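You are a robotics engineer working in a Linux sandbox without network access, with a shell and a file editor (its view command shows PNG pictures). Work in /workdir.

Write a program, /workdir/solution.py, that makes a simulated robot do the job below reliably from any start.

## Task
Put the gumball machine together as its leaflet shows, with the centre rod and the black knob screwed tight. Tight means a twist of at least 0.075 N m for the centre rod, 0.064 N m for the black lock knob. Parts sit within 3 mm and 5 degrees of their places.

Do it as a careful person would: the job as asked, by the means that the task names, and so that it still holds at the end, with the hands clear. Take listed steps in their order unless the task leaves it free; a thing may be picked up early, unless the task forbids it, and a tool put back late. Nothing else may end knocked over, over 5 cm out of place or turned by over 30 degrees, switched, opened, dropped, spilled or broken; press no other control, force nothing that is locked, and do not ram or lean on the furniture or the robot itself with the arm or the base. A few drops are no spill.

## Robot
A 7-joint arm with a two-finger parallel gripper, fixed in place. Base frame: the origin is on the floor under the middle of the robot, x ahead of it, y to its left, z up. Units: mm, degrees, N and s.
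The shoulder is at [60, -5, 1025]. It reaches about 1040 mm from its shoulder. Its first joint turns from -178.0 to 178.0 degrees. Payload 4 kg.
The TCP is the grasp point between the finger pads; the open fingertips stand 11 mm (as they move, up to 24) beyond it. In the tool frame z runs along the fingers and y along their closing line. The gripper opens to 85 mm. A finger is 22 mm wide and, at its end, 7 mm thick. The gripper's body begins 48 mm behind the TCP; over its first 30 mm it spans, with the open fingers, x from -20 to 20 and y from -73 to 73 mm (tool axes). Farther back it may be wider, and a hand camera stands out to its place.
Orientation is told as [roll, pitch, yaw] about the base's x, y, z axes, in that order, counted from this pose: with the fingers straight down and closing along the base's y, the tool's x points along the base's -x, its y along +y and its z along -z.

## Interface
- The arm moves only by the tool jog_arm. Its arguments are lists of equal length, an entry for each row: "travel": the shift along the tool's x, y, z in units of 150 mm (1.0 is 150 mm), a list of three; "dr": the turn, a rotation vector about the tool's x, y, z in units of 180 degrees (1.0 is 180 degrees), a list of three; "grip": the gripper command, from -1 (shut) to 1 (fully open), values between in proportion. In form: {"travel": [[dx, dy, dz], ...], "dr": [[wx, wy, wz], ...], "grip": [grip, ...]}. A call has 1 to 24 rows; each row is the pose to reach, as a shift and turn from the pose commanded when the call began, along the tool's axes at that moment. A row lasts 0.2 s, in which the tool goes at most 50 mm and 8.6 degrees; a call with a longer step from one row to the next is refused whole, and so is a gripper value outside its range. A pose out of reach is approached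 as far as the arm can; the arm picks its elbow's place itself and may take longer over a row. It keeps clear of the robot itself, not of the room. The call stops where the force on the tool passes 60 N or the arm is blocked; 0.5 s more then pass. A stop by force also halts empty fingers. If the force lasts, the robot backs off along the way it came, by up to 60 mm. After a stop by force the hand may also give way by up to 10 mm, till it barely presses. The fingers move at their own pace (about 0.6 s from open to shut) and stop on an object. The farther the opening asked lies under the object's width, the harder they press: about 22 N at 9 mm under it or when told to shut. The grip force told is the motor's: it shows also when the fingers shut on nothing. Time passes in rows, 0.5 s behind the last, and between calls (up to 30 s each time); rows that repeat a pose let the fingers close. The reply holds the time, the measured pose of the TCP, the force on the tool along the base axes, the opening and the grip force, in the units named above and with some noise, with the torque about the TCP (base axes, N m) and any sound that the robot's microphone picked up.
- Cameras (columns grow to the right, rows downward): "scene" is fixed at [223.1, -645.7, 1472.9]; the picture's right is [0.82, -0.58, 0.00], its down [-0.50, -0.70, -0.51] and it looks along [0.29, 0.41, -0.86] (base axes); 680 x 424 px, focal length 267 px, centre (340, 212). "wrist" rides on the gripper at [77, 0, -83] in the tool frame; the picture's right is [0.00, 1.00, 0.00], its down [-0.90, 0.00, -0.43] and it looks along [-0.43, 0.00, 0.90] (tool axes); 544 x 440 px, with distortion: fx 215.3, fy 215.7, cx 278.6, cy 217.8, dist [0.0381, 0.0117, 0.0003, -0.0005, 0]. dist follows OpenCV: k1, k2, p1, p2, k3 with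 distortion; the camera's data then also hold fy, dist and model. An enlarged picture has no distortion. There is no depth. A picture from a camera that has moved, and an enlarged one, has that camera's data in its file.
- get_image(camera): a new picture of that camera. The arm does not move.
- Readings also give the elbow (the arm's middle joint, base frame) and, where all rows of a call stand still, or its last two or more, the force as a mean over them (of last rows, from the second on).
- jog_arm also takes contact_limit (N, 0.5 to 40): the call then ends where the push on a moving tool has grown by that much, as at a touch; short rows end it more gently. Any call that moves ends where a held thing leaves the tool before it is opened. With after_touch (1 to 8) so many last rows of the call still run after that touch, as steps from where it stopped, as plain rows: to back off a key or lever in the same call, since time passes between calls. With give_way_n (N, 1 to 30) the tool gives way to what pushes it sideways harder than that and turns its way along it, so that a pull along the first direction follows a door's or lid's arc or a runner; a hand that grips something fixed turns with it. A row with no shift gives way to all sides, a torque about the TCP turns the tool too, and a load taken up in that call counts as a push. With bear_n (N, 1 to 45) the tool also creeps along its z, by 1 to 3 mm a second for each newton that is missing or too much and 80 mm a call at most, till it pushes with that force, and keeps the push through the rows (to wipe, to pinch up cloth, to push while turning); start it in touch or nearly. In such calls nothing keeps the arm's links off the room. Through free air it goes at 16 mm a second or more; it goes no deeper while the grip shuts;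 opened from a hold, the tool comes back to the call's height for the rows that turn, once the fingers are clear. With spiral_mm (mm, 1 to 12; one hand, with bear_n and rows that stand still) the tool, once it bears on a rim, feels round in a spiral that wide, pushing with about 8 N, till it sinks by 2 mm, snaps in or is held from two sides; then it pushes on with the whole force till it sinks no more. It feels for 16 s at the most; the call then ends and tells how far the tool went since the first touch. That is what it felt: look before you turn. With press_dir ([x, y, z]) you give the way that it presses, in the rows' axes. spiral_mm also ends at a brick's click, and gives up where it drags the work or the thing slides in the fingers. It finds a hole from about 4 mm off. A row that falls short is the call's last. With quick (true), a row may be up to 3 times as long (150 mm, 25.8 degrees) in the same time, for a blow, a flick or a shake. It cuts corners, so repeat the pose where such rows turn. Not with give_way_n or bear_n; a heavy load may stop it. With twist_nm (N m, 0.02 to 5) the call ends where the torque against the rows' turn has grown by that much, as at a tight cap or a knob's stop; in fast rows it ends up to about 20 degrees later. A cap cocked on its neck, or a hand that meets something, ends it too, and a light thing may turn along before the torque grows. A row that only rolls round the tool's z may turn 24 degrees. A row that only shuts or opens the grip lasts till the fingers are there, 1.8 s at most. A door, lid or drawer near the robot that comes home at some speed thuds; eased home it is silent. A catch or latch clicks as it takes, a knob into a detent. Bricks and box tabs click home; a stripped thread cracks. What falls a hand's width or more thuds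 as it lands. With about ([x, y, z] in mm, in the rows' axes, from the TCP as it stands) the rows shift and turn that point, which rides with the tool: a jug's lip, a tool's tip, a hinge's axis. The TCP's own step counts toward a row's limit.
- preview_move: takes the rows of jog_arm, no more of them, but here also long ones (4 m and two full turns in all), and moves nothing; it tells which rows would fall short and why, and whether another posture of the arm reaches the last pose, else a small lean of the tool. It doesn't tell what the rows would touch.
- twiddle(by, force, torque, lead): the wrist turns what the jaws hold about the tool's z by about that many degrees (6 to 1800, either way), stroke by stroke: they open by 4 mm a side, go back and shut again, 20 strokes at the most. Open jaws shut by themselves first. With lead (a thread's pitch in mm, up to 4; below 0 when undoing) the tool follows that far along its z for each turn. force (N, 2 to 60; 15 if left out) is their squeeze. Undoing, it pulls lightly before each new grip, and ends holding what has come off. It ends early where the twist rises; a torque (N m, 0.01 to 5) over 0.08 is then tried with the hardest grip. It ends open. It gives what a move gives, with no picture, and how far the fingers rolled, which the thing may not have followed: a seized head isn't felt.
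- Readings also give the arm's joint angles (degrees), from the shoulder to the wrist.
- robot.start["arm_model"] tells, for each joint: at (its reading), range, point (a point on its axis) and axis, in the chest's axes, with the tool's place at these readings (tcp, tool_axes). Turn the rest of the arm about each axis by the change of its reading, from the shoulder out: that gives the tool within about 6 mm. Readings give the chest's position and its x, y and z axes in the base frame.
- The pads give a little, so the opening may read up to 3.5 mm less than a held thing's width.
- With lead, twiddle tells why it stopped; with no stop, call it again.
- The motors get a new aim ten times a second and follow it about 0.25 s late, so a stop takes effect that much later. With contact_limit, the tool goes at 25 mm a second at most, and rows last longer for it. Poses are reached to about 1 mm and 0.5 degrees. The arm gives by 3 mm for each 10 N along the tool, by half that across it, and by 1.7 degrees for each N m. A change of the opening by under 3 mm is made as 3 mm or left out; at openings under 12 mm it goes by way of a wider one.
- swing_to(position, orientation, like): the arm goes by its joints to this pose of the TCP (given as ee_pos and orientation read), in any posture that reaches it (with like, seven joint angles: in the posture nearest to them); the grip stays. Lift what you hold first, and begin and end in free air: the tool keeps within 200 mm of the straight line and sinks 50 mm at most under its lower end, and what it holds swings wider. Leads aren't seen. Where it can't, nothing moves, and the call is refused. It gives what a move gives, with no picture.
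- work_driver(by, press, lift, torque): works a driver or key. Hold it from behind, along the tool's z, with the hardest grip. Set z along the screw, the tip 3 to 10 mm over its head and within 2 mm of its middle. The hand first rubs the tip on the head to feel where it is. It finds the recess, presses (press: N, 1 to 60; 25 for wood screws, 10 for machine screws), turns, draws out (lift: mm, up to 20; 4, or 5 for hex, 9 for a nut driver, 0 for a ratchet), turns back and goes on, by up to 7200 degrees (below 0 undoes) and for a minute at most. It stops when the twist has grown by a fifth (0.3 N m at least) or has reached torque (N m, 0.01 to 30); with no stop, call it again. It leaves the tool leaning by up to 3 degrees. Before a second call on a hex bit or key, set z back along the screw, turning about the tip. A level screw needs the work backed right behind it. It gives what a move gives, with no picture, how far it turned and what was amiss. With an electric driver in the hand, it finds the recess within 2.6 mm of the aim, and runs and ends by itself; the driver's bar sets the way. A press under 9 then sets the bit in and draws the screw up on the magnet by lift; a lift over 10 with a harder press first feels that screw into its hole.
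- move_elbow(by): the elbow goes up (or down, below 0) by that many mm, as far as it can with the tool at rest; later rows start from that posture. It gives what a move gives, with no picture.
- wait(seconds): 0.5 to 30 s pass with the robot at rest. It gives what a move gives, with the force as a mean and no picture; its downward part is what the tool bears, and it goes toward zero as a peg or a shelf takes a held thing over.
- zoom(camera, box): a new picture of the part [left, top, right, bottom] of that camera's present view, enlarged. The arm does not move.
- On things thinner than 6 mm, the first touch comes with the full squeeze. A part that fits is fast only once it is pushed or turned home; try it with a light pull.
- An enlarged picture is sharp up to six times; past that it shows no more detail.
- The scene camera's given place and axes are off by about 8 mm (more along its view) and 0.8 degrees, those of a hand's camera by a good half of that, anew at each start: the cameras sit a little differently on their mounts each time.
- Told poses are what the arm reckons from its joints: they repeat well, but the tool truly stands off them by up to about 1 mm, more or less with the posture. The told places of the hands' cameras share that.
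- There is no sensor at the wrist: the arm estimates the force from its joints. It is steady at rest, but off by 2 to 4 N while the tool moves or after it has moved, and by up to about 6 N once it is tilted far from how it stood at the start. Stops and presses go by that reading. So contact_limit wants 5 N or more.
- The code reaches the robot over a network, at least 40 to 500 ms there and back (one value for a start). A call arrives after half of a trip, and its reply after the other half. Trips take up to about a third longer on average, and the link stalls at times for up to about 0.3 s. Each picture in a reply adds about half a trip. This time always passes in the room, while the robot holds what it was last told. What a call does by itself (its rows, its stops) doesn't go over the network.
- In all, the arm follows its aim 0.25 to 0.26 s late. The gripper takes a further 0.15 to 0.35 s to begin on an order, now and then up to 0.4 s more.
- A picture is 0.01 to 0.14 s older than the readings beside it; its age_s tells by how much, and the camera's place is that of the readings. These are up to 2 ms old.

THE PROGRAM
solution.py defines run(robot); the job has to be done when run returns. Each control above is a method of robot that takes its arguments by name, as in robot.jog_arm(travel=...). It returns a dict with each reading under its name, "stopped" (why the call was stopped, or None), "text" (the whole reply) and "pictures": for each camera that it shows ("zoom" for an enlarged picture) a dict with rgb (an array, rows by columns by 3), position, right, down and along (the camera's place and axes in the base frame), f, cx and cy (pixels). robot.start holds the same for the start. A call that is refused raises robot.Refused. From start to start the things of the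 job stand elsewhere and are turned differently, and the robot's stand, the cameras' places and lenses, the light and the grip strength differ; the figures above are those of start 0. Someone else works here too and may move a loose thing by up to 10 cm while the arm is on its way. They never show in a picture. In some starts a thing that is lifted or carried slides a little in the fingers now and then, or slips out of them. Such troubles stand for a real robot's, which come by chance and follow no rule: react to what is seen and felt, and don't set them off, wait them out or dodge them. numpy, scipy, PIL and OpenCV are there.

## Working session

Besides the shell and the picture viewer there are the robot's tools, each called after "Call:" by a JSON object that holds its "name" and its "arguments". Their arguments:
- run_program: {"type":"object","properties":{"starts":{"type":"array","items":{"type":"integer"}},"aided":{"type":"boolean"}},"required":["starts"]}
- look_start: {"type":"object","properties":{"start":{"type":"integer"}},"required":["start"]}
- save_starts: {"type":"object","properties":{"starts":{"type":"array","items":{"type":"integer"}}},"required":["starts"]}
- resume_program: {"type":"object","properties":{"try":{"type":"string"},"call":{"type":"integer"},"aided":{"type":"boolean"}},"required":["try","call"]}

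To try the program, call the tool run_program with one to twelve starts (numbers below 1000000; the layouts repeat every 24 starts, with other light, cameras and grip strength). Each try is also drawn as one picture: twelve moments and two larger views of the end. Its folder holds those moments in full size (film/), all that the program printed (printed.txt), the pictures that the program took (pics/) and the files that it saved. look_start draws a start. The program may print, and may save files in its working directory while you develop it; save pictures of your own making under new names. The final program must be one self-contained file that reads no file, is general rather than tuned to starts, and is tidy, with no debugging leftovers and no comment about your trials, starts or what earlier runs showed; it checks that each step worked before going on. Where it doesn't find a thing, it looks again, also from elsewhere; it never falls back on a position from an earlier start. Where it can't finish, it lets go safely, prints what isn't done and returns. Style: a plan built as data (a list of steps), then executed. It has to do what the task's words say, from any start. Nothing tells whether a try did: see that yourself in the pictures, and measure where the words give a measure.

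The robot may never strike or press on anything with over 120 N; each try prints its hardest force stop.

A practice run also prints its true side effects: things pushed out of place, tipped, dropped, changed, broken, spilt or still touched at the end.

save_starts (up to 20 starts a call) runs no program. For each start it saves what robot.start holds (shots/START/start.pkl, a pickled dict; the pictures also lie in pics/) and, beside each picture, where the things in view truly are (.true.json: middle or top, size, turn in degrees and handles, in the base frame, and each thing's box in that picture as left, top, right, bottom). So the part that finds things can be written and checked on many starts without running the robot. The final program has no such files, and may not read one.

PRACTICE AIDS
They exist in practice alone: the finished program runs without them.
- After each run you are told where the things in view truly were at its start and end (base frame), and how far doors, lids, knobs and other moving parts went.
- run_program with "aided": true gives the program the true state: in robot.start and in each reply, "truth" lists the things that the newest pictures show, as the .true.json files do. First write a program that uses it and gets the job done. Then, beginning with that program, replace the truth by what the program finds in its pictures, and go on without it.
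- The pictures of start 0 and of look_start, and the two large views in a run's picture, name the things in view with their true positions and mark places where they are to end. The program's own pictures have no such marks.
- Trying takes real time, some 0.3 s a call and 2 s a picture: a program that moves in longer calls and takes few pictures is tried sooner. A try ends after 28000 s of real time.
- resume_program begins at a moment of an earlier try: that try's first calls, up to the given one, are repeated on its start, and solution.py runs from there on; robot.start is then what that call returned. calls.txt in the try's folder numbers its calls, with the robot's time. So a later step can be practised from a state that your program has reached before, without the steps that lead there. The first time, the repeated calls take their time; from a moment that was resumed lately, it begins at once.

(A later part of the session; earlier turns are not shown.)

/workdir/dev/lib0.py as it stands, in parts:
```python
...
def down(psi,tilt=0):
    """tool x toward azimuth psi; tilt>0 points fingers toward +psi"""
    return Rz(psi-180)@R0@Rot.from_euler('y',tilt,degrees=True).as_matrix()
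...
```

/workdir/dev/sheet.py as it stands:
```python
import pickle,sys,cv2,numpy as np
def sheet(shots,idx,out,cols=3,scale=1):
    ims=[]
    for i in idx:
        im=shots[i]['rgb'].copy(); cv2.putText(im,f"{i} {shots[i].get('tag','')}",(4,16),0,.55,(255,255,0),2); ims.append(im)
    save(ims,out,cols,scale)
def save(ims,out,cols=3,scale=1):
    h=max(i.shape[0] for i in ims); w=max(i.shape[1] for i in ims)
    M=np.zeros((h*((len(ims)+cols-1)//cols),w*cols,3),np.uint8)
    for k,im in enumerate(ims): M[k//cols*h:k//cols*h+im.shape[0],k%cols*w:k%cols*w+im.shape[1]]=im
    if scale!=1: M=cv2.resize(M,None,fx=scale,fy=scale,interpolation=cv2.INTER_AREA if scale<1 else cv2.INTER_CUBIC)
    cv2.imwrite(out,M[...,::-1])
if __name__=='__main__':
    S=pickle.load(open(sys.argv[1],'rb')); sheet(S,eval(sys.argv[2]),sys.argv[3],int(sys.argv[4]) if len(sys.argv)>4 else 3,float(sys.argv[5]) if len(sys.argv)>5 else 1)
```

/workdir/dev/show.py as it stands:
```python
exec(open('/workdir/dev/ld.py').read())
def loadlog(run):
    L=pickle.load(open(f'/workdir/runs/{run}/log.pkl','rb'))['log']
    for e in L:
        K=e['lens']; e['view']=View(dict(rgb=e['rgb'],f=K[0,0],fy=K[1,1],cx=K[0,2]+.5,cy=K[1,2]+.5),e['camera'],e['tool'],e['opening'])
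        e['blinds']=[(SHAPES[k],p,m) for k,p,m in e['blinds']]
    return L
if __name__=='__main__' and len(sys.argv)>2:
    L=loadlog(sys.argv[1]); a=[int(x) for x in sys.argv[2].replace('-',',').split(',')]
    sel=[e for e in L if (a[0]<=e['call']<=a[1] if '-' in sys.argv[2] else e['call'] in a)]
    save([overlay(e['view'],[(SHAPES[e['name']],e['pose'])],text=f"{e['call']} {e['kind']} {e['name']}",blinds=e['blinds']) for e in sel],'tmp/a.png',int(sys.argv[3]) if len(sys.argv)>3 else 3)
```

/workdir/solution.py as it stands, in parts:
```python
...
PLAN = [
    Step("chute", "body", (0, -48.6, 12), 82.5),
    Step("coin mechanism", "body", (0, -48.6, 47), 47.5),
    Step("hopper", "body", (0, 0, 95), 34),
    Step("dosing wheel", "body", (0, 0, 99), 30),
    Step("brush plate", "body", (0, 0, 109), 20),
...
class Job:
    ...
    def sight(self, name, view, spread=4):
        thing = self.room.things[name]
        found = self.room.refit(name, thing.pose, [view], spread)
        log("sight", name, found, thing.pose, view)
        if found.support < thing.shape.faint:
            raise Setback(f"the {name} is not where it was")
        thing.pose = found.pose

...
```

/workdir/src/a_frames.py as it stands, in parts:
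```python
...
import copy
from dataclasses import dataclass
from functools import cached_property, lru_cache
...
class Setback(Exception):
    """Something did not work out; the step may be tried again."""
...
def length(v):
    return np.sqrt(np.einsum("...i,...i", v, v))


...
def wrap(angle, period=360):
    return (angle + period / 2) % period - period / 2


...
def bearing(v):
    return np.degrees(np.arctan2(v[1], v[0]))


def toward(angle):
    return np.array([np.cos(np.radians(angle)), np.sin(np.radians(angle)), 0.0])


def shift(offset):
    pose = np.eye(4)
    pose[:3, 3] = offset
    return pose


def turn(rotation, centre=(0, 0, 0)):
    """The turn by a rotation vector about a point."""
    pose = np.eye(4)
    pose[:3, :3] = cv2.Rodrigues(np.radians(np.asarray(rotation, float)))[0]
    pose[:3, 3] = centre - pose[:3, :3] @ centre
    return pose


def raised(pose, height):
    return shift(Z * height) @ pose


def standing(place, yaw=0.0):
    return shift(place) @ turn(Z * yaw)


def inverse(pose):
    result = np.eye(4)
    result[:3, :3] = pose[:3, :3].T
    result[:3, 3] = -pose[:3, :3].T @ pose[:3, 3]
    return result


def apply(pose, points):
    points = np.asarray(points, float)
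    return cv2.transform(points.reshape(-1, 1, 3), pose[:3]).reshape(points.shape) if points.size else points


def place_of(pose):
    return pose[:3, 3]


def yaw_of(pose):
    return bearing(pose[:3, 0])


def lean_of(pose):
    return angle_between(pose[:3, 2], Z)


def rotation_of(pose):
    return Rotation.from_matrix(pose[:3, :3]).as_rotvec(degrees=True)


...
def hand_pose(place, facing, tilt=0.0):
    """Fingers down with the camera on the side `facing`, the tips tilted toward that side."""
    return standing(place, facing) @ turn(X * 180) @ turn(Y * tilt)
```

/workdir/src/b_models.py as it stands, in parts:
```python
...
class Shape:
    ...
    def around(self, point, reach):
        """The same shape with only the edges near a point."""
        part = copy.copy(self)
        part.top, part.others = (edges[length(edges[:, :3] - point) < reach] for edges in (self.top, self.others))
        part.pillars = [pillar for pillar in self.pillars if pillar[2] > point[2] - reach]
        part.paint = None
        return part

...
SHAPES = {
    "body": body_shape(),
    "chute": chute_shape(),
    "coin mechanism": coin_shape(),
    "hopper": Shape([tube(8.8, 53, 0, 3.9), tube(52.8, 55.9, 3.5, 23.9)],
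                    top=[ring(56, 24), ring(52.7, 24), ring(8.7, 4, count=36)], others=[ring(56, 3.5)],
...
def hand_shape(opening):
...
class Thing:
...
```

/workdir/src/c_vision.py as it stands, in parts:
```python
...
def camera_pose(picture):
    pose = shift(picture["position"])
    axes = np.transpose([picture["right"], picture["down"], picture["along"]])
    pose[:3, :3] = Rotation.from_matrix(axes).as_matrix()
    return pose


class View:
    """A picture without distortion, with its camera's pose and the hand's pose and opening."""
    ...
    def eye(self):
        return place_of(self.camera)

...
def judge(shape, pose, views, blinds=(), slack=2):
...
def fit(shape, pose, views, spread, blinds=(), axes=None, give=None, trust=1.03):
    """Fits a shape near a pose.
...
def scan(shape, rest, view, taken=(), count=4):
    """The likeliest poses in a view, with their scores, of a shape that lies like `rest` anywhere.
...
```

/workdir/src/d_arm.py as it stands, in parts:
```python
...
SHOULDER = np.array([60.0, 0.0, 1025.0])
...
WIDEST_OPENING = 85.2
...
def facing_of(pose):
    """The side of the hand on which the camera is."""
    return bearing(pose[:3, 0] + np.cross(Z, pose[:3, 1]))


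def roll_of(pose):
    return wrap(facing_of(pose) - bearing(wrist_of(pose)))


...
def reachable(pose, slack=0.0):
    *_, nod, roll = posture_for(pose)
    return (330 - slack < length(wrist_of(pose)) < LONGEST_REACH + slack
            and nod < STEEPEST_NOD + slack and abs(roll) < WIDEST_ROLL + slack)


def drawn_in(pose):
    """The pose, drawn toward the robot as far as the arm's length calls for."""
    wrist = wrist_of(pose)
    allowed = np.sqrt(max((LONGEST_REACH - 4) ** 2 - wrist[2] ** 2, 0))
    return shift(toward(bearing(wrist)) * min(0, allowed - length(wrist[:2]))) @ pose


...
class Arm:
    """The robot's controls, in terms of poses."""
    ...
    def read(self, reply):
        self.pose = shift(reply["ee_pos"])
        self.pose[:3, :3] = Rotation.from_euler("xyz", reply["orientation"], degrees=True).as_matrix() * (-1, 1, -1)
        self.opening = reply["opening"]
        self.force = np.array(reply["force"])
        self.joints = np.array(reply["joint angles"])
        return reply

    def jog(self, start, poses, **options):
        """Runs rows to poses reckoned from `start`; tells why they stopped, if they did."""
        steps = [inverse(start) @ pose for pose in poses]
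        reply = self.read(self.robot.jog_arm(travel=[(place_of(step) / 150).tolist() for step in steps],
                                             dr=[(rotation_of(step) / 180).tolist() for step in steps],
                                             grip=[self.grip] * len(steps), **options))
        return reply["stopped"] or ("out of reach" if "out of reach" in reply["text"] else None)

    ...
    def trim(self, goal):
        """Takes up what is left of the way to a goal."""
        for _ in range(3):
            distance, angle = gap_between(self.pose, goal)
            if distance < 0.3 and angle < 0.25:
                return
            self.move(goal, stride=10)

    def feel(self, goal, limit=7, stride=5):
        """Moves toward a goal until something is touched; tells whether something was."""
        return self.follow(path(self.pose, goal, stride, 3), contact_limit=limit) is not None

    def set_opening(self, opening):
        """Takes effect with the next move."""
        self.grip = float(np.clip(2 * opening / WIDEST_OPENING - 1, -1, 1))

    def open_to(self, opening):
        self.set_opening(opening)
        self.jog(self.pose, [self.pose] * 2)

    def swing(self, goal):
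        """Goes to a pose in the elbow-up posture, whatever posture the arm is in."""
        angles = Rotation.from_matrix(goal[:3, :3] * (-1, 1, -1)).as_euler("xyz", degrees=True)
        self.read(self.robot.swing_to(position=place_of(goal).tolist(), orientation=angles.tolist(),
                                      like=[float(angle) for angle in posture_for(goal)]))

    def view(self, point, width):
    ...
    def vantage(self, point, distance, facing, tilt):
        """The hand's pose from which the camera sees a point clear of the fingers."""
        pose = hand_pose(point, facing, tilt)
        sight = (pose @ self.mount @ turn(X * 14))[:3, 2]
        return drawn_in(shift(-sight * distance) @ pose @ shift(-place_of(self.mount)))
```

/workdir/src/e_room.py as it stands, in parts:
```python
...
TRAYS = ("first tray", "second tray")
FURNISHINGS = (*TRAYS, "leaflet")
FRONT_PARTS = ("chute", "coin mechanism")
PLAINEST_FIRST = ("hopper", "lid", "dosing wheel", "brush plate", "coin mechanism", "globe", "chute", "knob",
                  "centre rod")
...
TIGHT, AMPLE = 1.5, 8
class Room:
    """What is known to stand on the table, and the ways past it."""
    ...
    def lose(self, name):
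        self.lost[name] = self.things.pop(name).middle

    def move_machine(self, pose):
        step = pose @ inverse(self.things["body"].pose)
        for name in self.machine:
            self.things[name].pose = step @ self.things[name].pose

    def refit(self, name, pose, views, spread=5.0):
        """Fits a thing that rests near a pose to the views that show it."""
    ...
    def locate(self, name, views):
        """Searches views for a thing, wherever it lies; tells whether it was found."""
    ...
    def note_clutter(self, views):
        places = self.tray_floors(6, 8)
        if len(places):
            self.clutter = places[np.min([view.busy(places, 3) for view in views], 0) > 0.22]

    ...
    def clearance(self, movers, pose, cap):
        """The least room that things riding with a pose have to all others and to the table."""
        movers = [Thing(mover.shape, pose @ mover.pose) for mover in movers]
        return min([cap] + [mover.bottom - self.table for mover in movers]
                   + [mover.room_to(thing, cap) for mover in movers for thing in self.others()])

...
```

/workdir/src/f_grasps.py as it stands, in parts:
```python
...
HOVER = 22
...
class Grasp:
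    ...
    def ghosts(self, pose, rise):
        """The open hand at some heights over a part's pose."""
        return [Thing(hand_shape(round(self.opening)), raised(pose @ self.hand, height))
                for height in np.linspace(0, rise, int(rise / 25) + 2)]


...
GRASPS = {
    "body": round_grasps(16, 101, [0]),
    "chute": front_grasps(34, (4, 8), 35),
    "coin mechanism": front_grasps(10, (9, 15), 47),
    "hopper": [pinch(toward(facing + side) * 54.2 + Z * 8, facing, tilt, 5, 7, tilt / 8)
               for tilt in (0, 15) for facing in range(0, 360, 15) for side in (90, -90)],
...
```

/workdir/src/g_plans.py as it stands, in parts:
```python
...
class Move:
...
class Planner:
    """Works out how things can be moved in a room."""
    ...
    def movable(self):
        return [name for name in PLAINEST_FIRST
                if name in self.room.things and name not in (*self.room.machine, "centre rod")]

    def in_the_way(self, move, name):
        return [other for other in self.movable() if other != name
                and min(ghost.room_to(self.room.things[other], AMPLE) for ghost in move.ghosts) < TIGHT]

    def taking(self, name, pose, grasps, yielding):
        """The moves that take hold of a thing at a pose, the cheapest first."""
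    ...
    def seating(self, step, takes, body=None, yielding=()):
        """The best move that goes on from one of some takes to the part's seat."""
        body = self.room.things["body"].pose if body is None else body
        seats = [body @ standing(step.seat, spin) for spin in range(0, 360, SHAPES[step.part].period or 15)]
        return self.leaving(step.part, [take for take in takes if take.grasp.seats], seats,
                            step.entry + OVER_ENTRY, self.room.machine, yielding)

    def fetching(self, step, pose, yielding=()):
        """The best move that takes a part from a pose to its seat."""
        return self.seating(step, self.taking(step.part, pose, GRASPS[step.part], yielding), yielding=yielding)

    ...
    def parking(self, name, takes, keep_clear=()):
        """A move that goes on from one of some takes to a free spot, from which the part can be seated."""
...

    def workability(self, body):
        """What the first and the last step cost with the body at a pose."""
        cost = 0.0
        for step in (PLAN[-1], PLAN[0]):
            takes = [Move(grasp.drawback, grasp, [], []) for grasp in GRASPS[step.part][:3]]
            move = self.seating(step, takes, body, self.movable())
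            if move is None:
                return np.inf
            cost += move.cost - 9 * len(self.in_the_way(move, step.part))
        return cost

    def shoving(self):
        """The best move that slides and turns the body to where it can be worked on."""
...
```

View /workdir/tmp/s14.png

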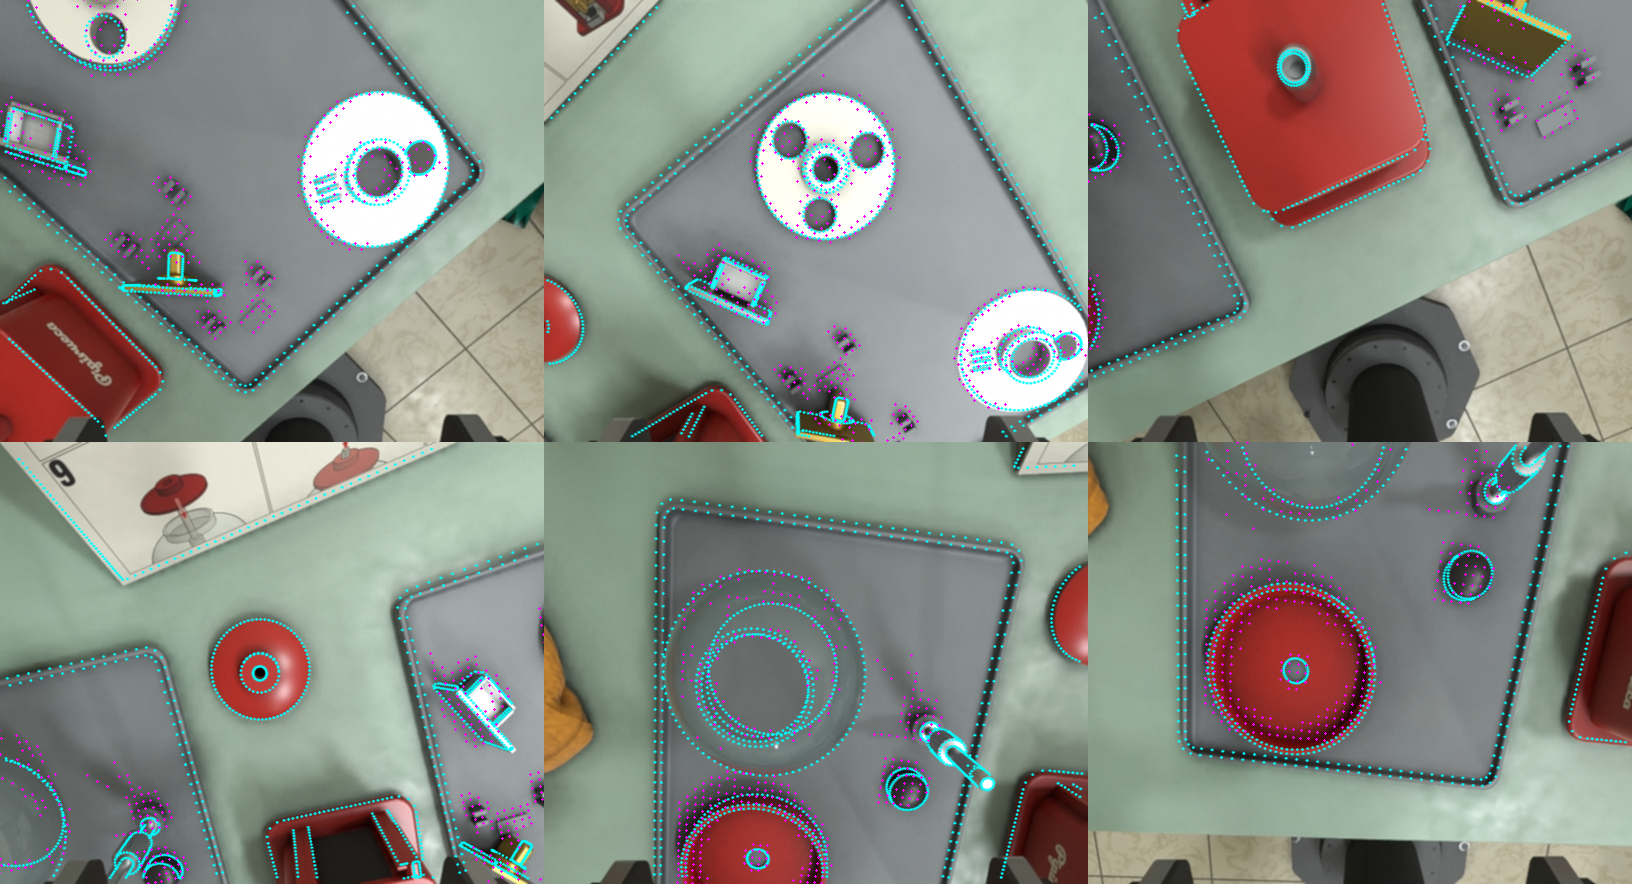

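```bash
cd /workdir && cat > src/h_looking.py <<'E'
# --------------------------------------------------------------------------------- looking

@dataclass
class Load(Thing):
    """A part in the fingers; its pose is in the hand's frame."""
    name: str
    grasp: Grasp


class Looker:
    """Takes the hand about the room and keeps track of where things are."""

    def __init__(self, robot):
        self.arm = Arm(robot)
        self.room = Room()
        self.load = None

    def movers(self):
        hand = Thing(hand_shape(round(self.arm.opening)), np.eye(4))
        return [hand, self.load] if self.load else [hand]

    def travel(self, *goals):
        """Goes to the first of some poses that can be reached without touching anything."""
        for goal in goals:
            if reachable(goal) and self.room.clearance(self.movers(), goal, 16) > TIGHT:
                route = self.room.route(self.arm.pose, goal, self.movers())
                if route:
                    return self.arm.move(*route, stride=25 if self.load else 40)
        raise Setback("no free way was found")

    def look(self, point, width, distance, aside=0, tilt=8):
        """Takes the camera over a point and pictures its surroundings."""
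        outward = bearing(point - SHOULDER)
        self.travel(*(self.arm.vantage(point, distance + farther, outward + aside, tilt)
                      for farther in (0, 30, 60, 100, 150)))
        return self.arm.view(point, width)

    def find_body(self):
        shape, arm = SHAPES["body"], self.arm
        scene = arm.robot.start["pictures"]["scene"]
        guess = scan(shape, shift(Z * self.room.table), View(scene, camera_pose(scene)))[0][1]
        outward = bearing(place_of(guess) - SHOULDER)
        arm.swing(hand_pose(SHOULDER + toward(outward) * 450 + Z * 50, outward))
        view = self.look(apply(guess, Z * 94), 330, 300)
        found = max((fit(shape, pose, [view], (10, 10, 30, 0, 0, 6)) for _, pose in scan(shape, guess, view)),
                    key=lambda found: found.support)
        self.room.things["body"] = Thing(shape, found.pose)

    def calibrate(self):
        """Measures the body, the table's height and the camera's place on the hand together."""
        body, arm = self.room.things["body"], self.arm
        views = [self.look(apply(body.pose, Z * 100), 150, distance, aside, tilt) for distance, aside, tilt in
                 ((200, 0, 0), (200, -95, 0), (210, -55, 35), (230, 0, 30), (210, 55, 35), (200, 95, 0))]
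        poses = [fit(body.shape, body.pose, [view], (12, 12, 12, 0, 0, 4), give=(12, 12, 12, 1, 1, 4)).pose
                 for view in views]
        front = max((0, 90, 180, 270), key=lambda yaw: sum(judge(body.shape, pose @ turn(Z * yaw), [view]).support
                                                           for pose, view in zip(poses, views)))
        poses = [pose @ turn(Z * front) for pose in poses]
        poses[0] = standing(place_of(poses[0]), yaw_of(poses[0]))
        for _ in range(2):
            arm.mount, body.pose, error = calibrate(body.shape, poses, views, arm.mount)
            poses = [fit(body.shape, body.pose, [view], (1.5, 1.5, 1.5, 0, 0, 1)).pose for view in views]
        if error > 1.2:
            raise Setback("the pictures of the body do not agree")
        self.room.table = body.pose[2, 3]

    def find_furnishings(self):
        centre = place_of(self.room.things["body"].pose)
        outward = toward(bearing(centre - SHOULDER))
        for aside in (0, 40, -40):
            missing = [name for name in FURNISHINGS if name not in self.room.things]
            views = [self.look(centre + outward * out, 2000, 420, aside, tilt)
                     for out, tilt in ((60, 28), (-60, 12)) if missing]
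            for name in missing:
                self.room.locate(name, views)

    def overviews(self):
        """Sets of views that cover the trays and what lies between them, and then more of the table."""
        trays = self.room.trays()
        if len(trays) == 2:
            along = trays[0].pose[:3, 1]
            spots = [tray.middle + along * step for tray in trays for step in (-75, 75)]
            spots += [np.mean(spots, 0) + along * step for step in (-130, 130)]
            yield [self.look(spot, 320, 330) for spot in sorted(spots, key=lambda spot: bearing(spot - SHOULDER))]
        outward = bearing(self.room.things["body"].middle - SHOULDER)
        floor = np.array([*SHOULDER[:2], self.room.table])
        for angle in (0, -20, 20, -40, 40):
            yield [self.look(floor + toward(outward + angle) * out, 320, 330, 25, 15) for out in (420, 590, 760)]

    def survey(self, names):
        """Searches the table for parts until all are found."""
        room = self.room
        for round_, views in enumerate(self.overviews()):
            names = [name for name in names if not room.locate(name, views)]
            if round_ == 0:
                room.note_clutter(views)
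                for name in set(TRAYS) & set(room.things):
                    room.things[name].pose = room.refit(name, room.things[name].pose, views, 2).pose
            if not names:
                return
        raise Setback(f"not found: {', '.join(names)}")

    def sight(self, name, view, spread):
        """Measures a part anew; tells whether it is still there."""
        thing = self.room.things[name]
        found = self.room.refit(name, thing.pose, [view], spread)
        log("sight", name, found, thing.pose, view, blinds=self.room.blinds(name))  # DEV
        if found.support < thing.shape.faint + 0.05:
            self.room.lose(name)
            return False
        thing.pose = found.pose
        return True

    def find(self, name):
        """Makes sure where a part is: at its known place, near that, or anywhere."""
        room, width = self.room, SHAPES[name].radius + 140

        def confirmed():
            return name in room.things and self.sight(name, self.look(room.things[name].middle, width, 230), 6)

        if confirmed():
            return
        if name in room.lost:
            near = np.array([*room.lost.pop(name)[:2], room.table])
            if room.locate(name, [self.look(near, 340, 330, aside) for aside in (-30, 30)]) and confirmed():
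                return
        self.survey([name])
        if not confirmed():
            raise Setback(f"the {name} was not found")

    def measure_machine(self, spread):
        """Fits the body to views from three sides; tells whether it is near its known place."""
        room = self.room
        body = room.things["body"]
        views = [self.look(apply(body.pose, Z * 100), 170, 220, aside, tilt)
                 for aside, tilt in ((-60, 30), (0, 8), (60, 30))]
        found = fit(body.shape, body.pose, views, (spread, spread, 0, 0, 0, spread), room.blinds("body"))
        log("machine", "body", found, body.pose, views[1], blinds=room.blinds("body"))  # DEV
        if found.support > 0.3:
            room.move_machine(found.pose)
        return found.support > 0.3

    def find_machine(self):
        raise Setback("the machine is not where it was")


E
cat > src/i_handling.py <<'E'
# -------------------------------------------------------------------------------- handling

class Handler(Looker):
    """Takes hold of things and puts them down."""

    def __init__(self, robot):
        super().__init__(robot)
        self.planner = Planner(self.room)

    def close_view(self, thing):
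        return self.arm.view(thing.middle, thing.shape.radius + 100)

    def take(self, name, grasp):
        """Closes the fingers on a thing, after a last look at it."""
        arm, thing = self.arm, self.room.things[name]
        rise = grasp.rise(thing.shape)
        arm.open_to(grasp.opening)
        self.travel(raised(thing.pose @ grasp.hand, rise))
        if name == "body":
            self.line_up("body", Z * 129, 20)
        elif not self.sight(name, self.close_view(thing), 3):
            raise Setback(f"the {name} is not where it was")
        goal = thing.pose @ grasp.hand
        arm.trim(raised(goal, rise - HOVER + 6))
        blocked = arm.feel(goal, 3) and arm.pose[2, 3] > goal[2, 3] + 1.5
        if not blocked:
            arm.open_to(0)
        say("closed", arm.opening - grasp.width, "off", place_of(arm.pose) - place_of(goal), blocked)  # DEV
        if blocked or abs(arm.opening - grasp.width) > 3:
            self.planner.failed.append(goal)
            arm.open_to(grasp.opening)
            arm.feel(raised(arm.pose, rise), 5, limit=15)
            raise Setback(f"the fingers did not get hold of the {name}")

    def pick(self, name, grasp):
        self.take(name, grasp)
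        part = self.room.things.pop(name)
        self.load = Load(part.shape, inverse(self.arm.pose) @ part.pose, name, grasp)
        self.arm.move(raised(self.arm.pose, 30), stride=6)
        self.check_load()

    def held(self):
        return Thing(self.load.shape, self.arm.pose @ self.load.pose)

    def holds(self):
        return abs(self.arm.opening - self.load.grasp.width) < 3.5

    def check_load(self):
        """Measures how the part sits in the fingers; tells how far it has slid."""
        arm, load, part = self.arm, self.load, self.held()
        view = self.close_view(part)
        for spread in ((3, 1.5, 3, 2, 4, 3), (10, 2, 10, 4, 15, 6)):
            found = fit(load.shape, part.pose, [view], spread, axes=arm.pose @ shift(Z * 18),
                        give=(3, 3, 3, 0.3, 0.3, 0.3), trust=1.15)
            log("held", load.name, found, part.pose, view)  # DEV
            if self.holds() and found.support > load.shape.faint:
                load.pose = inverse(arm.pose) @ found.pose
                return length(self.held().middle - part.middle)
        raise Setback(f"the {load.name} is not in the fingers as it was")

    def let_go(self, rise):
        arm, load = self.arm, self.load
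        self.room.things[load.name] = self.held()
        self.load = None
        arm.open_to(load.grasp.opening)
        arm.move(raised(arm.pose, rise), stride=10)

    def put_down(self, spot):
        load = self.load

        def over(height):
            return raised(spot @ inverse(load.pose), height)

        self.travel(over(25))
        self.check_load()
        self.arm.trim(over(20))
        self.arm.feel(over(-1.5), 2)
        self.let_go(load.grasp.rise(load.shape))

    def set_aside(self, name, keep_clear=()):
        """Puts a part, from the table or from the fingers, where it is out of the way and easy to take."""
        planner = self.planner
        if not self.load:
            self.find(name)
            takes = planner.taking(name, self.room.things[name].pose, GRASPS[name], ())
        else:
            takes = [Move(0.0, replace(self.load.grasp, hand=inverse(self.load.pose)), [], [])]
        move = planner.parking(name, takes, keep_clear)
        if move is None:
            raise Setback(f"the {name} cannot be set aside")
        say("aside", name, place_of(move.stops[0]), move.grasp.seats)  # DEV
        if not self.load:
            self.pick(name, move.grasp)
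        self.put_down(move.stops[0])
        self.find(name)

    def shove_body(self, move):
        """Slides and turns the body by its post, with a part of its weight taken up."""
        arm, room = self.arm, self.room
        self.take("body", move.grasp)
        in_hand = inverse(arm.pose) @ room.things["body"].pose
        try:
            arm.move(raised(arm.pose, 3), *(raised(stop, 3) @ inverse(in_hand) for stop in move.stops), stride=5)
            say("shoved", place_of(arm.pose @ in_hand) - place_of(move.stops[-1]), arm.force)  # DEV
        finally:
            rest = arm.pose @ in_hand
            rest = standing([*rest[:2, 3], room.table], yaw_of(rest))
            arm.move(rest @ inverse(in_hand), stride=2)
            arm.open_to(move.grasp.opening)
            room.move_machine(rest)
            arm.move(raised(arm.pose, move.grasp.rise(SHAPES["body"])), stride=10)
        if not self.measure_machine(6):
            self.find_machine()

    def line_up(self, name, point, reach):
        """Measures, from the edges around a point of it, how far a thing of the machine is off its known place."""
        mark, blinds = self.room.things[name], self.room.blinds(name)
        if self.load and self.load.name != "globe":
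            blinds.append((self.load.shape, self.held().pose, 1.0))
        view = self.arm.view(apply(mark.pose, point), 90 + reach)
        found = fit(mark.shape.around(point, reach), mark.pose, [view], (3, 3, 0, 0, 0, 0), blinds)
        log("mark", name, found, mark.pose, view, blinds=blinds)  # DEV
        if found.support < 0.33:
            self.find_machine()
            raise Setback("the machine is not where it was")
        return place_of(found.pose) - place_of(mark.pose)

    def recover(self):
        """Brings the hand up into free air, and finds out whether it still holds its load."""
        arm, load = self.arm, self.load
        if load and not self.holds():
            self.room.lost[load.name] = self.held().middle
            self.load = None
        for _ in range(12):
            if self.room.clearance(self.movers(), arm.pose, 16) > 6 or arm.feel(drawn_in(raised(arm.pose, 15)), 5, limit=15):
                break


E
cat > src/j_assembly.py <<'E'
# -------------------------------------------------------------------------------- assembly

ATTEMPTS = 6
PITCH = 1.25
NUDGES = ((0, 0), (0, -1.2), (1.2, 0), (-1.2, 0), (0, 1.2))


class Assembler(Handler):
    """Carries out the steps of the plan."""

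    def get_bearings(self):
        self.find_body()
        self.calibrate()
        self.find_furnishings()
        self.survey(PLAINEST_FIRST)

    def station_body(self):
        """Sees to it that the body stands where all of its seats can be reached."""
        for _ in range(5):
            say("workability", self.planner.workability(self.room.things["body"].pose))  # DEV
            if self.planner.workability(self.room.things["body"].pose) < 7:
                return
            move = self.planner.shoving()
            if move is None:
                break
            say("shove", move.cost, place_of(move.stops[-1] - self.room.things["body"].pose), yaw_of(move.stops[-1]), move.stops[1][2, 3] - self.room.table)  # DEV
            if not self.make_way(move, "body"):
                self.shove_body(move)
        raise Setback("there is no room to work on the body")

    def make_way(self, move, name):
        """Sets aside a part that is in the way of a move; tells whether there was one."""
        blockers = self.planner.in_the_way(move, name)
        if blockers:
            self.set_aside(blockers[0], move.ghosts)
        return bool(blockers)

    def fetch(self, step):
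        """Picks up a step's part in a way in which it can be seated."""
        self.find(step.part)
        for _ in range(4):
            yielding = self.planner.movable()
            move = self.planner.fetching(step, self.room.things[step.part].pose, yielding)
            if move is None:
                self.set_aside(step.part)
            elif not self.make_way(move, step.part):
                say("grasp", move.cost, "roll", roll_of(move.ghosts[0].pose), "tilt", 180 - lean_of(move.grasp.hand))  # DEV
                return self.pick(step.part, move.grasp)
        raise Setback(f"there is no way to take the {step.part}")

    def approach(self, step):
        """Brings the part over its seat; gives the seat's pose as it is seen from there."""
        load, things = self.load, self.room.things
        move = self.planner.seating(step, [Move(0.0, replace(load.grasp, hand=inverse(load.pose)), [], [])])
        if move is None:
            self.set_aside(step.part)
            raise Setback(f"the {step.part} cannot be seated as it is held")
        seat, mark = move.stops[0], things[step.onto]
        if step.part in FRONT_PARTS:
            mouth, reach = np.array(step.seat) + Z * step.entry, 45
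        else:
            mouth, reach = Z * mark.shape.high[2], 60 if step.onto == "hopper" else 20
            seat[:2, 3] = apply(mark.pose, mouth)[:2]
        over = raised(seat @ inverse(load.pose), step.entry + OVER_ENTRY)
        back = toward(facing_of(over)) * -(load.shape.high[0] + 12) * (step.part != "globe")
        self.travel(*(shift(back * share + Z * up) @ over for share in (1, 0.5) for up in (0, 25)), over)
        seat = shift(self.line_up(step.onto, mouth, reach)) @ seat
        self.travel(raised(seat @ inverse(load.pose), step.entry + OVER_ENTRY - 3))
        self.check_load()
        return seat

    def lower(self, step, seat):
        """Lowers the part into its seat, or onto its thread, feeling about if it catches."""
        arm, front = self.arm, step.part in FRONT_PARTS

        def over(height):
            funnel = Y * -1.3 * (front and height > step.entry - 4)
            offset = np.array([*nudge, 0]) * (height > step.entry - 4) + funnel + Z * height
            return seat @ shift(offset) @ inverse(self.load.pose)

        def height():
            return self.held().pose[2, 3] - seat[2, 3]

        for nudge in NUDGES:
            arm.trim(over(step.entry + 3))
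            for level, stride in ((step.entry - 3, 1.2), (step.entry - 9, 1.5), (4, 4), (-2, 1.2)):
                if level < height() and arm.feel(over(level), stride):
                    break
            say("down to", height(), "force", arm.force)  # DEV
            if not front:
                self.check_load()
            aside = length((self.held().pose - seat)[:2, 3])
            if (height() < step.entry - 0.8 and aside < 2) if step.twist else height() < 2:
                return
            arm.move(raised(arm.pose, step.entry + 6 - height()), stride=5)
            self.check_load()
        raise Setback(f"the {step.part} catches")

    def screw(self, step, seat):
        """Turns the part home, to twice the twist that is asked for."""
        arm = self.arm
        tight = any(arm.twiddle(by=1800, force=15, torque=2 * step.twist, lead=PITCH) for _ in range(5))
        say("screwed", tight, self.held().pose[2, 3] - seat[2, 3])  # DEV
        if not tight or self.held().pose[2, 3] - seat[2, 3] > 3.5:
            self.let_go(self.load.grasp.rise(self.load.shape))
            raise Setback(f"the {step.part} did not come tight")
        self.load.pose = inverse(arm.pose) @ seat

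    def inspect(self, step):
        """Makes sure that the part rests in its place."""
        room = self.room
        part = room.things[step.part]
        if not self.sight(step.part, self.look(part.middle, part.shape.radius + 100, 190), 2):
            raise Setback(f"the {step.part} is not in its place")
        rest = inverse(room.things["body"].pose @ shift(step.seat)) @ part.pose
        off = apply(rest, part.shape.centre) - part.shape.centre
        say("rests", off, lean_of(rest), wrap(yaw_of(rest), part.shape.period or 1))  # DEV
        if length(off) > 3 or lean_of(rest) > 4.5 or abs(wrap(yaw_of(rest), part.shape.period or 1)) > 4:
            raise Setback(f"the {step.part} does not sit right")

    def assemble(self, step):
        if self.load and self.load.name != step.part:
            self.set_aside(self.load.name)
        if not self.load:
            self.fetch(step)
        seat = self.approach(step)
        self.lower(step, seat)
        if step.twist:
            self.screw(step, seat)
        self.let_go(max(self.load.grasp.rise(self.load.shape), 50))
        self.inspect(step)
        self.room.machine.append(step.part)

    def persist(self, action, *arguments):
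        """Does something, and tries again after a setback."""
        for attempts_left in reversed(range(ATTEMPTS)):
            try:
                return action(*arguments)
            except Setback:
                say("SETBACK", __import__("sys").exc_info()[1])  # DEV
                self.recover()
                if not attempts_left:
                    raise


def run(robot):
    assembler = Assembler(robot)
    assembler.get_bearings()
    assembler.persist(assembler.station_body)
    for step in PLAN:
        say("==", step.part)  # DEV
        assembler.persist(assembler.assemble, step)
E
python3 - <<'E'
s=open('/workdir/src/a_frames.py').read()
s=s.replace("from dataclasses import dataclass","from dataclasses import dataclass, replace")
open('/workdir/src/a_frames.py','w').write(s)
s=open('/workdir/src/d_arm.py').read()
s=s.replace('''        """Takes up what is left of the way to a goal."""
        for _ in range(3):''','''        """Goes a short way to a goal, and takes up what is left of it."""
        for _ in range(4):''').replace("self.move(goal, stride=10)","self.move(goal, stride=8)")
s=s.replace("def feel(self, goal, limit=7, stride=5):","def feel(self, goal, stride, limit=7):")
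s=s.replace('''    def set_opening(self, opening):
        """Takes effect with the next move."""
        self.grip = float(np.clip(2 * opening / WIDEST_OPENING - 1, -1, 1))

    def open_to(self, opening):
        self.set_opening(opening)
        self.jog(self.pose, [self.pose] * 2)
''','''    def open_to(self, opening):
        self.grip = float(np.clip(2 * opening / WIDEST_OPENING - 1, -1, 1))
        self.jog(self.pose, [self.pose] * 2)

    def twiddle(self, **options):
        """Turns what the fingers hold; tells whether the twist has stopped them."""
        stop = self.read(self.robot.twiddle(**options))["stopped"]
        self.grip = 2 * self.opening / WIDEST_OPENING - 1
        return "torque" in (stop or "")
''')
open('/workdir/src/d_arm.py','w').write(s)
E
cat > dev/tail.py <<'E'


import pickle, time, traceback
np.set_printoptions(suppress=True, precision=1, linewidth=170)
_LOG, _STATE, _CALLS, _OUT = [], {}, [0], open('log.txt', 'w')
def say(*a):
    words = [f"[{_CALLS[0]}]", *[round(float(x), 1) if isinstance(x, (float, np.floating)) else x for x in a]]
    print(*words, file=_OUT, flush=True)
    if a[0] in ("SETBACK", "STOP", "SOUND", "aside", "shove", "SHOW"): print(*words)
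def _key(shape): return [k for k, s in SHAPES.items() if s is shape][0]
def log(kind, name, found, before, view, blinds=()):
    c = SHAPES[name].centre
    say(kind, name[:5], f"sup {found.support:.2f} seen {found.seen:.2f} d", apply(found.pose, c) - apply(before, c), "rot", rotation_of(found.pose @ inverse(before)))
    _LOG.append(dict(call=_CALLS[0], kind=kind, name=name, pose=found.pose, before=before, support=found.support, png=cv2.imencode('.png', view.rgb)[1], lens=view.lens, camera=view.camera, tool=view.tool, opening=view.opening,
                     blinds=[(_key(b[0]), b[1], b[2]) for b in blinds]))
class _Counted:
    def __init__(self, robot): self._r = robot; self.start = robot.start; self.Refused = robot.Refused
    def __getattr__(self, k):
        f = getattr(self._r, k)
        def call(**kw):
            _CALLS[0] += 1
            r = f(**kw)
            if k == "twiddle": say("twiddle", r["fingers rolled"], r["stopped"], r["ee_pos"][2])
            elif r.get("stopped"): say("STOP" if "contact_limit" not in kw or "touch" not in r["stopped"] else "touch", k, r["stopped"][:90])
            extra = [l for l in r["text"].split("\n") if "sound" in l or "heard" in l]
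            if extra: say("SOUND", extra)
            return r
        return call
_run = run
def run(robot):
    t = time.time()
    try:
        _run(_Counted(robot))
        print("FINISHED")
    except Exception:
        print(traceback.format_exc()[-500:]); traceback.print_exc(file=_OUT)
    pickle.dump(dict(log=_LOG, **_STATE), open('log.pkl', 'wb'))
    print('real', round(time.time() - t), 'cpu', round(time.process_time()), 'MB', __import__('resource').getrusage(0).ru_maxrss // 1024)
def keep(job):
    _STATE.setdefault('states', {})[_CALLS[0]] = dict(mount=job.arm.mount, lens=job.arm.lens, grip=job.arm.grip, table=job.room.table, machine=list(job.room.machine), clutter=job.room.clutter, lost=dict(job.room.lost),
        things={k: t.pose.copy() for k, t in job.room.things.items()}, load=job.load and (job.load.name, job.load.pose.copy(), [g.hand is job.load.grasp.hand for g in GRASPS[job.load.name]].index(True)))
def restore(robot, run, call):
    s = pickle.load(open(f'/workdir/runs/{run}/log.pkl', 'rb'))['states'][call]
    robot.start = dict(robot.start, pictures=dict(wrist=s['lens']))
    job = Assembler(robot); _CALLS[0] = call
    job.arm.mount, job.arm.grip, job.room.table, job.room.machine, job.room.clutter, job.room.lost = (s[k] for k in ('mount', 'grip', 'table', 'machine', 'clutter', 'lost'))
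    job.room.things = {k: Thing(SHAPES[k], p) for k, p in s['things'].items()}
    job.load = s['load'] and Load(SHAPES[s['load'][0]], s['load'][1], s['load'][0], GRASPS[s['load'][0]][s['load'][2]])
    return job
def _kept(name):
    f = getattr(Assembler, name)
    def g(self, *a, **k):
        keep(self); say("state", name)
        return f(self, *a, **k)
    setattr(Assembler, name, g)
for _n in ('assemble', 'station_body', 'approach', 'recover'): _kept(_n)
def _go(job):
    if len(job.room.machine) == 1 and not job.load: job.persist(job.station_body)
    for step in PLAN[len(job.room.machine) - 1:]:
        say("==", step.part)
        job.persist(job.assemble, step)
E
sed -i "s/e\['view'\]=View(dict(rgb=e\['rgb'\]/e['view']=View(dict(rgb=e['rgb'] if 'rgb' in e else cv2.imdecode(e['png'],1)/" dev/show.py
cat > dev/plan.py <<'E'
exec(open('/workdir/dev/ld.py').read())
def room_of(n):
    D=pickle.load(open(f'/workdir/tmp/room{n}.pkl','rb')); R=Room()
    if isinstance(D,tuple): D,R.clutter=D
    R.things={k:Thing(SHAPES[k],p) for k,p in D.items()}; return R
def simulate(R):
    P=Planner(R); out=[]
    def aside(name,keep=()):
        m=P.parking(name,P.taking(name,R.things[name].pose,GRASPS[name],()),keep)
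        if m is None: raise Setback('no aside '+name)
        out.append(f'ASIDE {name[:4]} {m.cost:.1f}'); R.things[name].pose=m.stops[0]
    try:
        for _ in range(5):
            w=P.workability(R.things['body'].pose); out.append(f'w{w:.1f}')
            if w<7: break
            m=P.shoving()
            if m is None: raise Setback('no shove')
            b=P.in_the_way(m,'body')
            if b: aside(b[0],m.ghosts)
            else:
                g=m.stops[-1]; out.append(f"SHOVE {m.cost:.1f} d{length(place_of(g-R.things['body'].pose)):.0f} t{wrap(yaw_of(g)-yaw_of(R.things['body'].pose)):.0f} r{length((place_of(g)-SHOULDER)[:2]):.0f} up{m.stops[1][2,3]-R.table:.0f}"); R.move_machine(g)
        for step in PLAN:
            if step.part not in R.things: out.append('-'); continue
            for _ in range(4):
                m=P.fetching(step,R.things[step.part].pose,P.movable())
                if m is None: aside(step.part); continue
                b=P.in_the_way(m,step.part)
                if b: aside(b[0],m.ghosts); continue
                out.append(f'{step.part[:3]} {m.cost:.1f}/{180-lean_of(m.grasp.hand):.0f}'); R.things[step.part].pose=m.stops[0]; R.machine.append(step.part); break
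            else: raise Setback('loop')
    except Setback as e: out.append('FAIL '+str(e))
    return ' '.join(out)
if __name__=='__main__':
    for n in sys.argv[1:]:
        t=time.time(); print(n,simulate(room_of(int(n))),f'{time.time()-t:.0f}s',flush=True)
E
(timeout 550 python3 dev/plan.py 0 2 7 8 9 10 13 > tmp/a.txt 2>&1 & timeout 550 python3 dev/plan.py 15 1 4 11 19 14 17 6 > tmp/b.txt 2>&1; wait); cat tmp/a.txt tmp/b.txt
```

```text
0 w1.7 chu 0.7/14 ASIDE coin 3.7 coi 0.2/19 hop 0.0/0 dos 1.8/8 bru 0.0/0 cen 0.0/0 glo 1.8/12 lid 1.7/0 kno 1.8/0 2s
2 w0.0 chu 0.1/19 coi 0.1/19 hop 0.0/0 dos 0.4/0 bru 0.0/0 cen 0.0/0 glo 0.0/0 lid 0.0/0 ASIDE knob 3.7 kno 0.8/0 5s
7 w0.1 chu 1.4/19 coi 0.5/14 hop 0.0/0 dos 3.5/22 bru 0.3/0 cen 0.0/0 glo 1.5/12 lid 1.3/8 kno 0.8/0 2s
8 winf SHOVE 1.9 d64 t-30 r625 up0 w0.1 chu 0.7/19 coi 0.1/19 hop 0.0/0 dos 3.3/22 bru 0.1/0 cen 0.0/0 glo 1.5/12 lid 1.4/8 kno 0.8/0 6s
9 w0.0 ASIDE chut 7.0 chu 1.3/19 ASIDE coin 6.9 coi 0.0/19 hop 0.0/0 dos 1.1/8 bru 0.0/0 cen 0.0/0 glo 0.2/0 lid 0.0/0 kno 0.8/0 3s
10 w0.0 chu 0.5/19 coi 0.1/19 hop 0.0/0 dos 0.1/0 bru 0.1/0 cen 0.0/0 glo 0.0/0 lid 0.0/0 kno 1.2/0 3s
13 w0.0 chu 0.5/19 coi 0.2/19 hop 0.0/0 dos 1.0/8 bru 0.0/0 cen 0.0/0 glo 0.5/0 lid 1.0/8 kno 1.8/0 2s
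15 w0.2 chu 1.6/14 coi 2.3/19 hop 0.0/0 dos 2.2/15 bru 0.0/0 cen 0.0/0 glo 1.5/12 lid 0.5/0 kno 1.2/0 2s
1 winf SHOVE 3.4 d36 t30 r649 up-0 w1.5 chu 1.9/19 coi 0.4/19 - dos 3.0/22 bru 0.0/0 FAIL no aside centre rod 18s
4 w1.5 chu 0.2/19 coi 1.6/14 hop 0.0/0 dos 1.9/15 bru 0.0/0 - - lid 1.0/8 ASIDE knob 3.5 kno 2.6/0 3s
11 w0.0 chu 0.4/19 coi 0.7/19 hop 0.0/0 dos 0.0/0 bru 0.1/0 cen 0.0/0 glo 0.9/6 lid 0.0/0 kno 0.0/0 2s
19 w0.3 chu 2.4/14 coi 1.6/19 hop 0.0/0 dos 2.8/22 bru 0.0/0 cen 0.0/0 - lid 1.0/8 kno 1.1/0 1s
14 winf SHOVE 1.9 d10 t135 r481 up-0 w0.1 ASIDE chut 3.4 chu 0.1/19 ASIDE coin 3.6 coi 0.1/19 hop 0.0/0 dos 1.1/8 bru 0.6/0 cen 0.0/0 glo 0.0/0 lid 0.0/0 kno 0.3/0 4s
17 w1.0 chu 1.6/19 coi 2.0/19 hop 0.0/0 dos 2.0/15 bru 0.1/0 cen 0.0/0 - lid 0.0/0 kno 1.5/0 2s
6 winf SHOVE 2.7 d42 t180 r627 up0 w0.1 ASIDE chut 3.1 chu 0.0/19 coi 0.2/19 hop 0.0/0 dos 1.9/15 bru 0.0/0 cen 0.0/0 - lid 1.0/8 kno 1.6/0 7s
```

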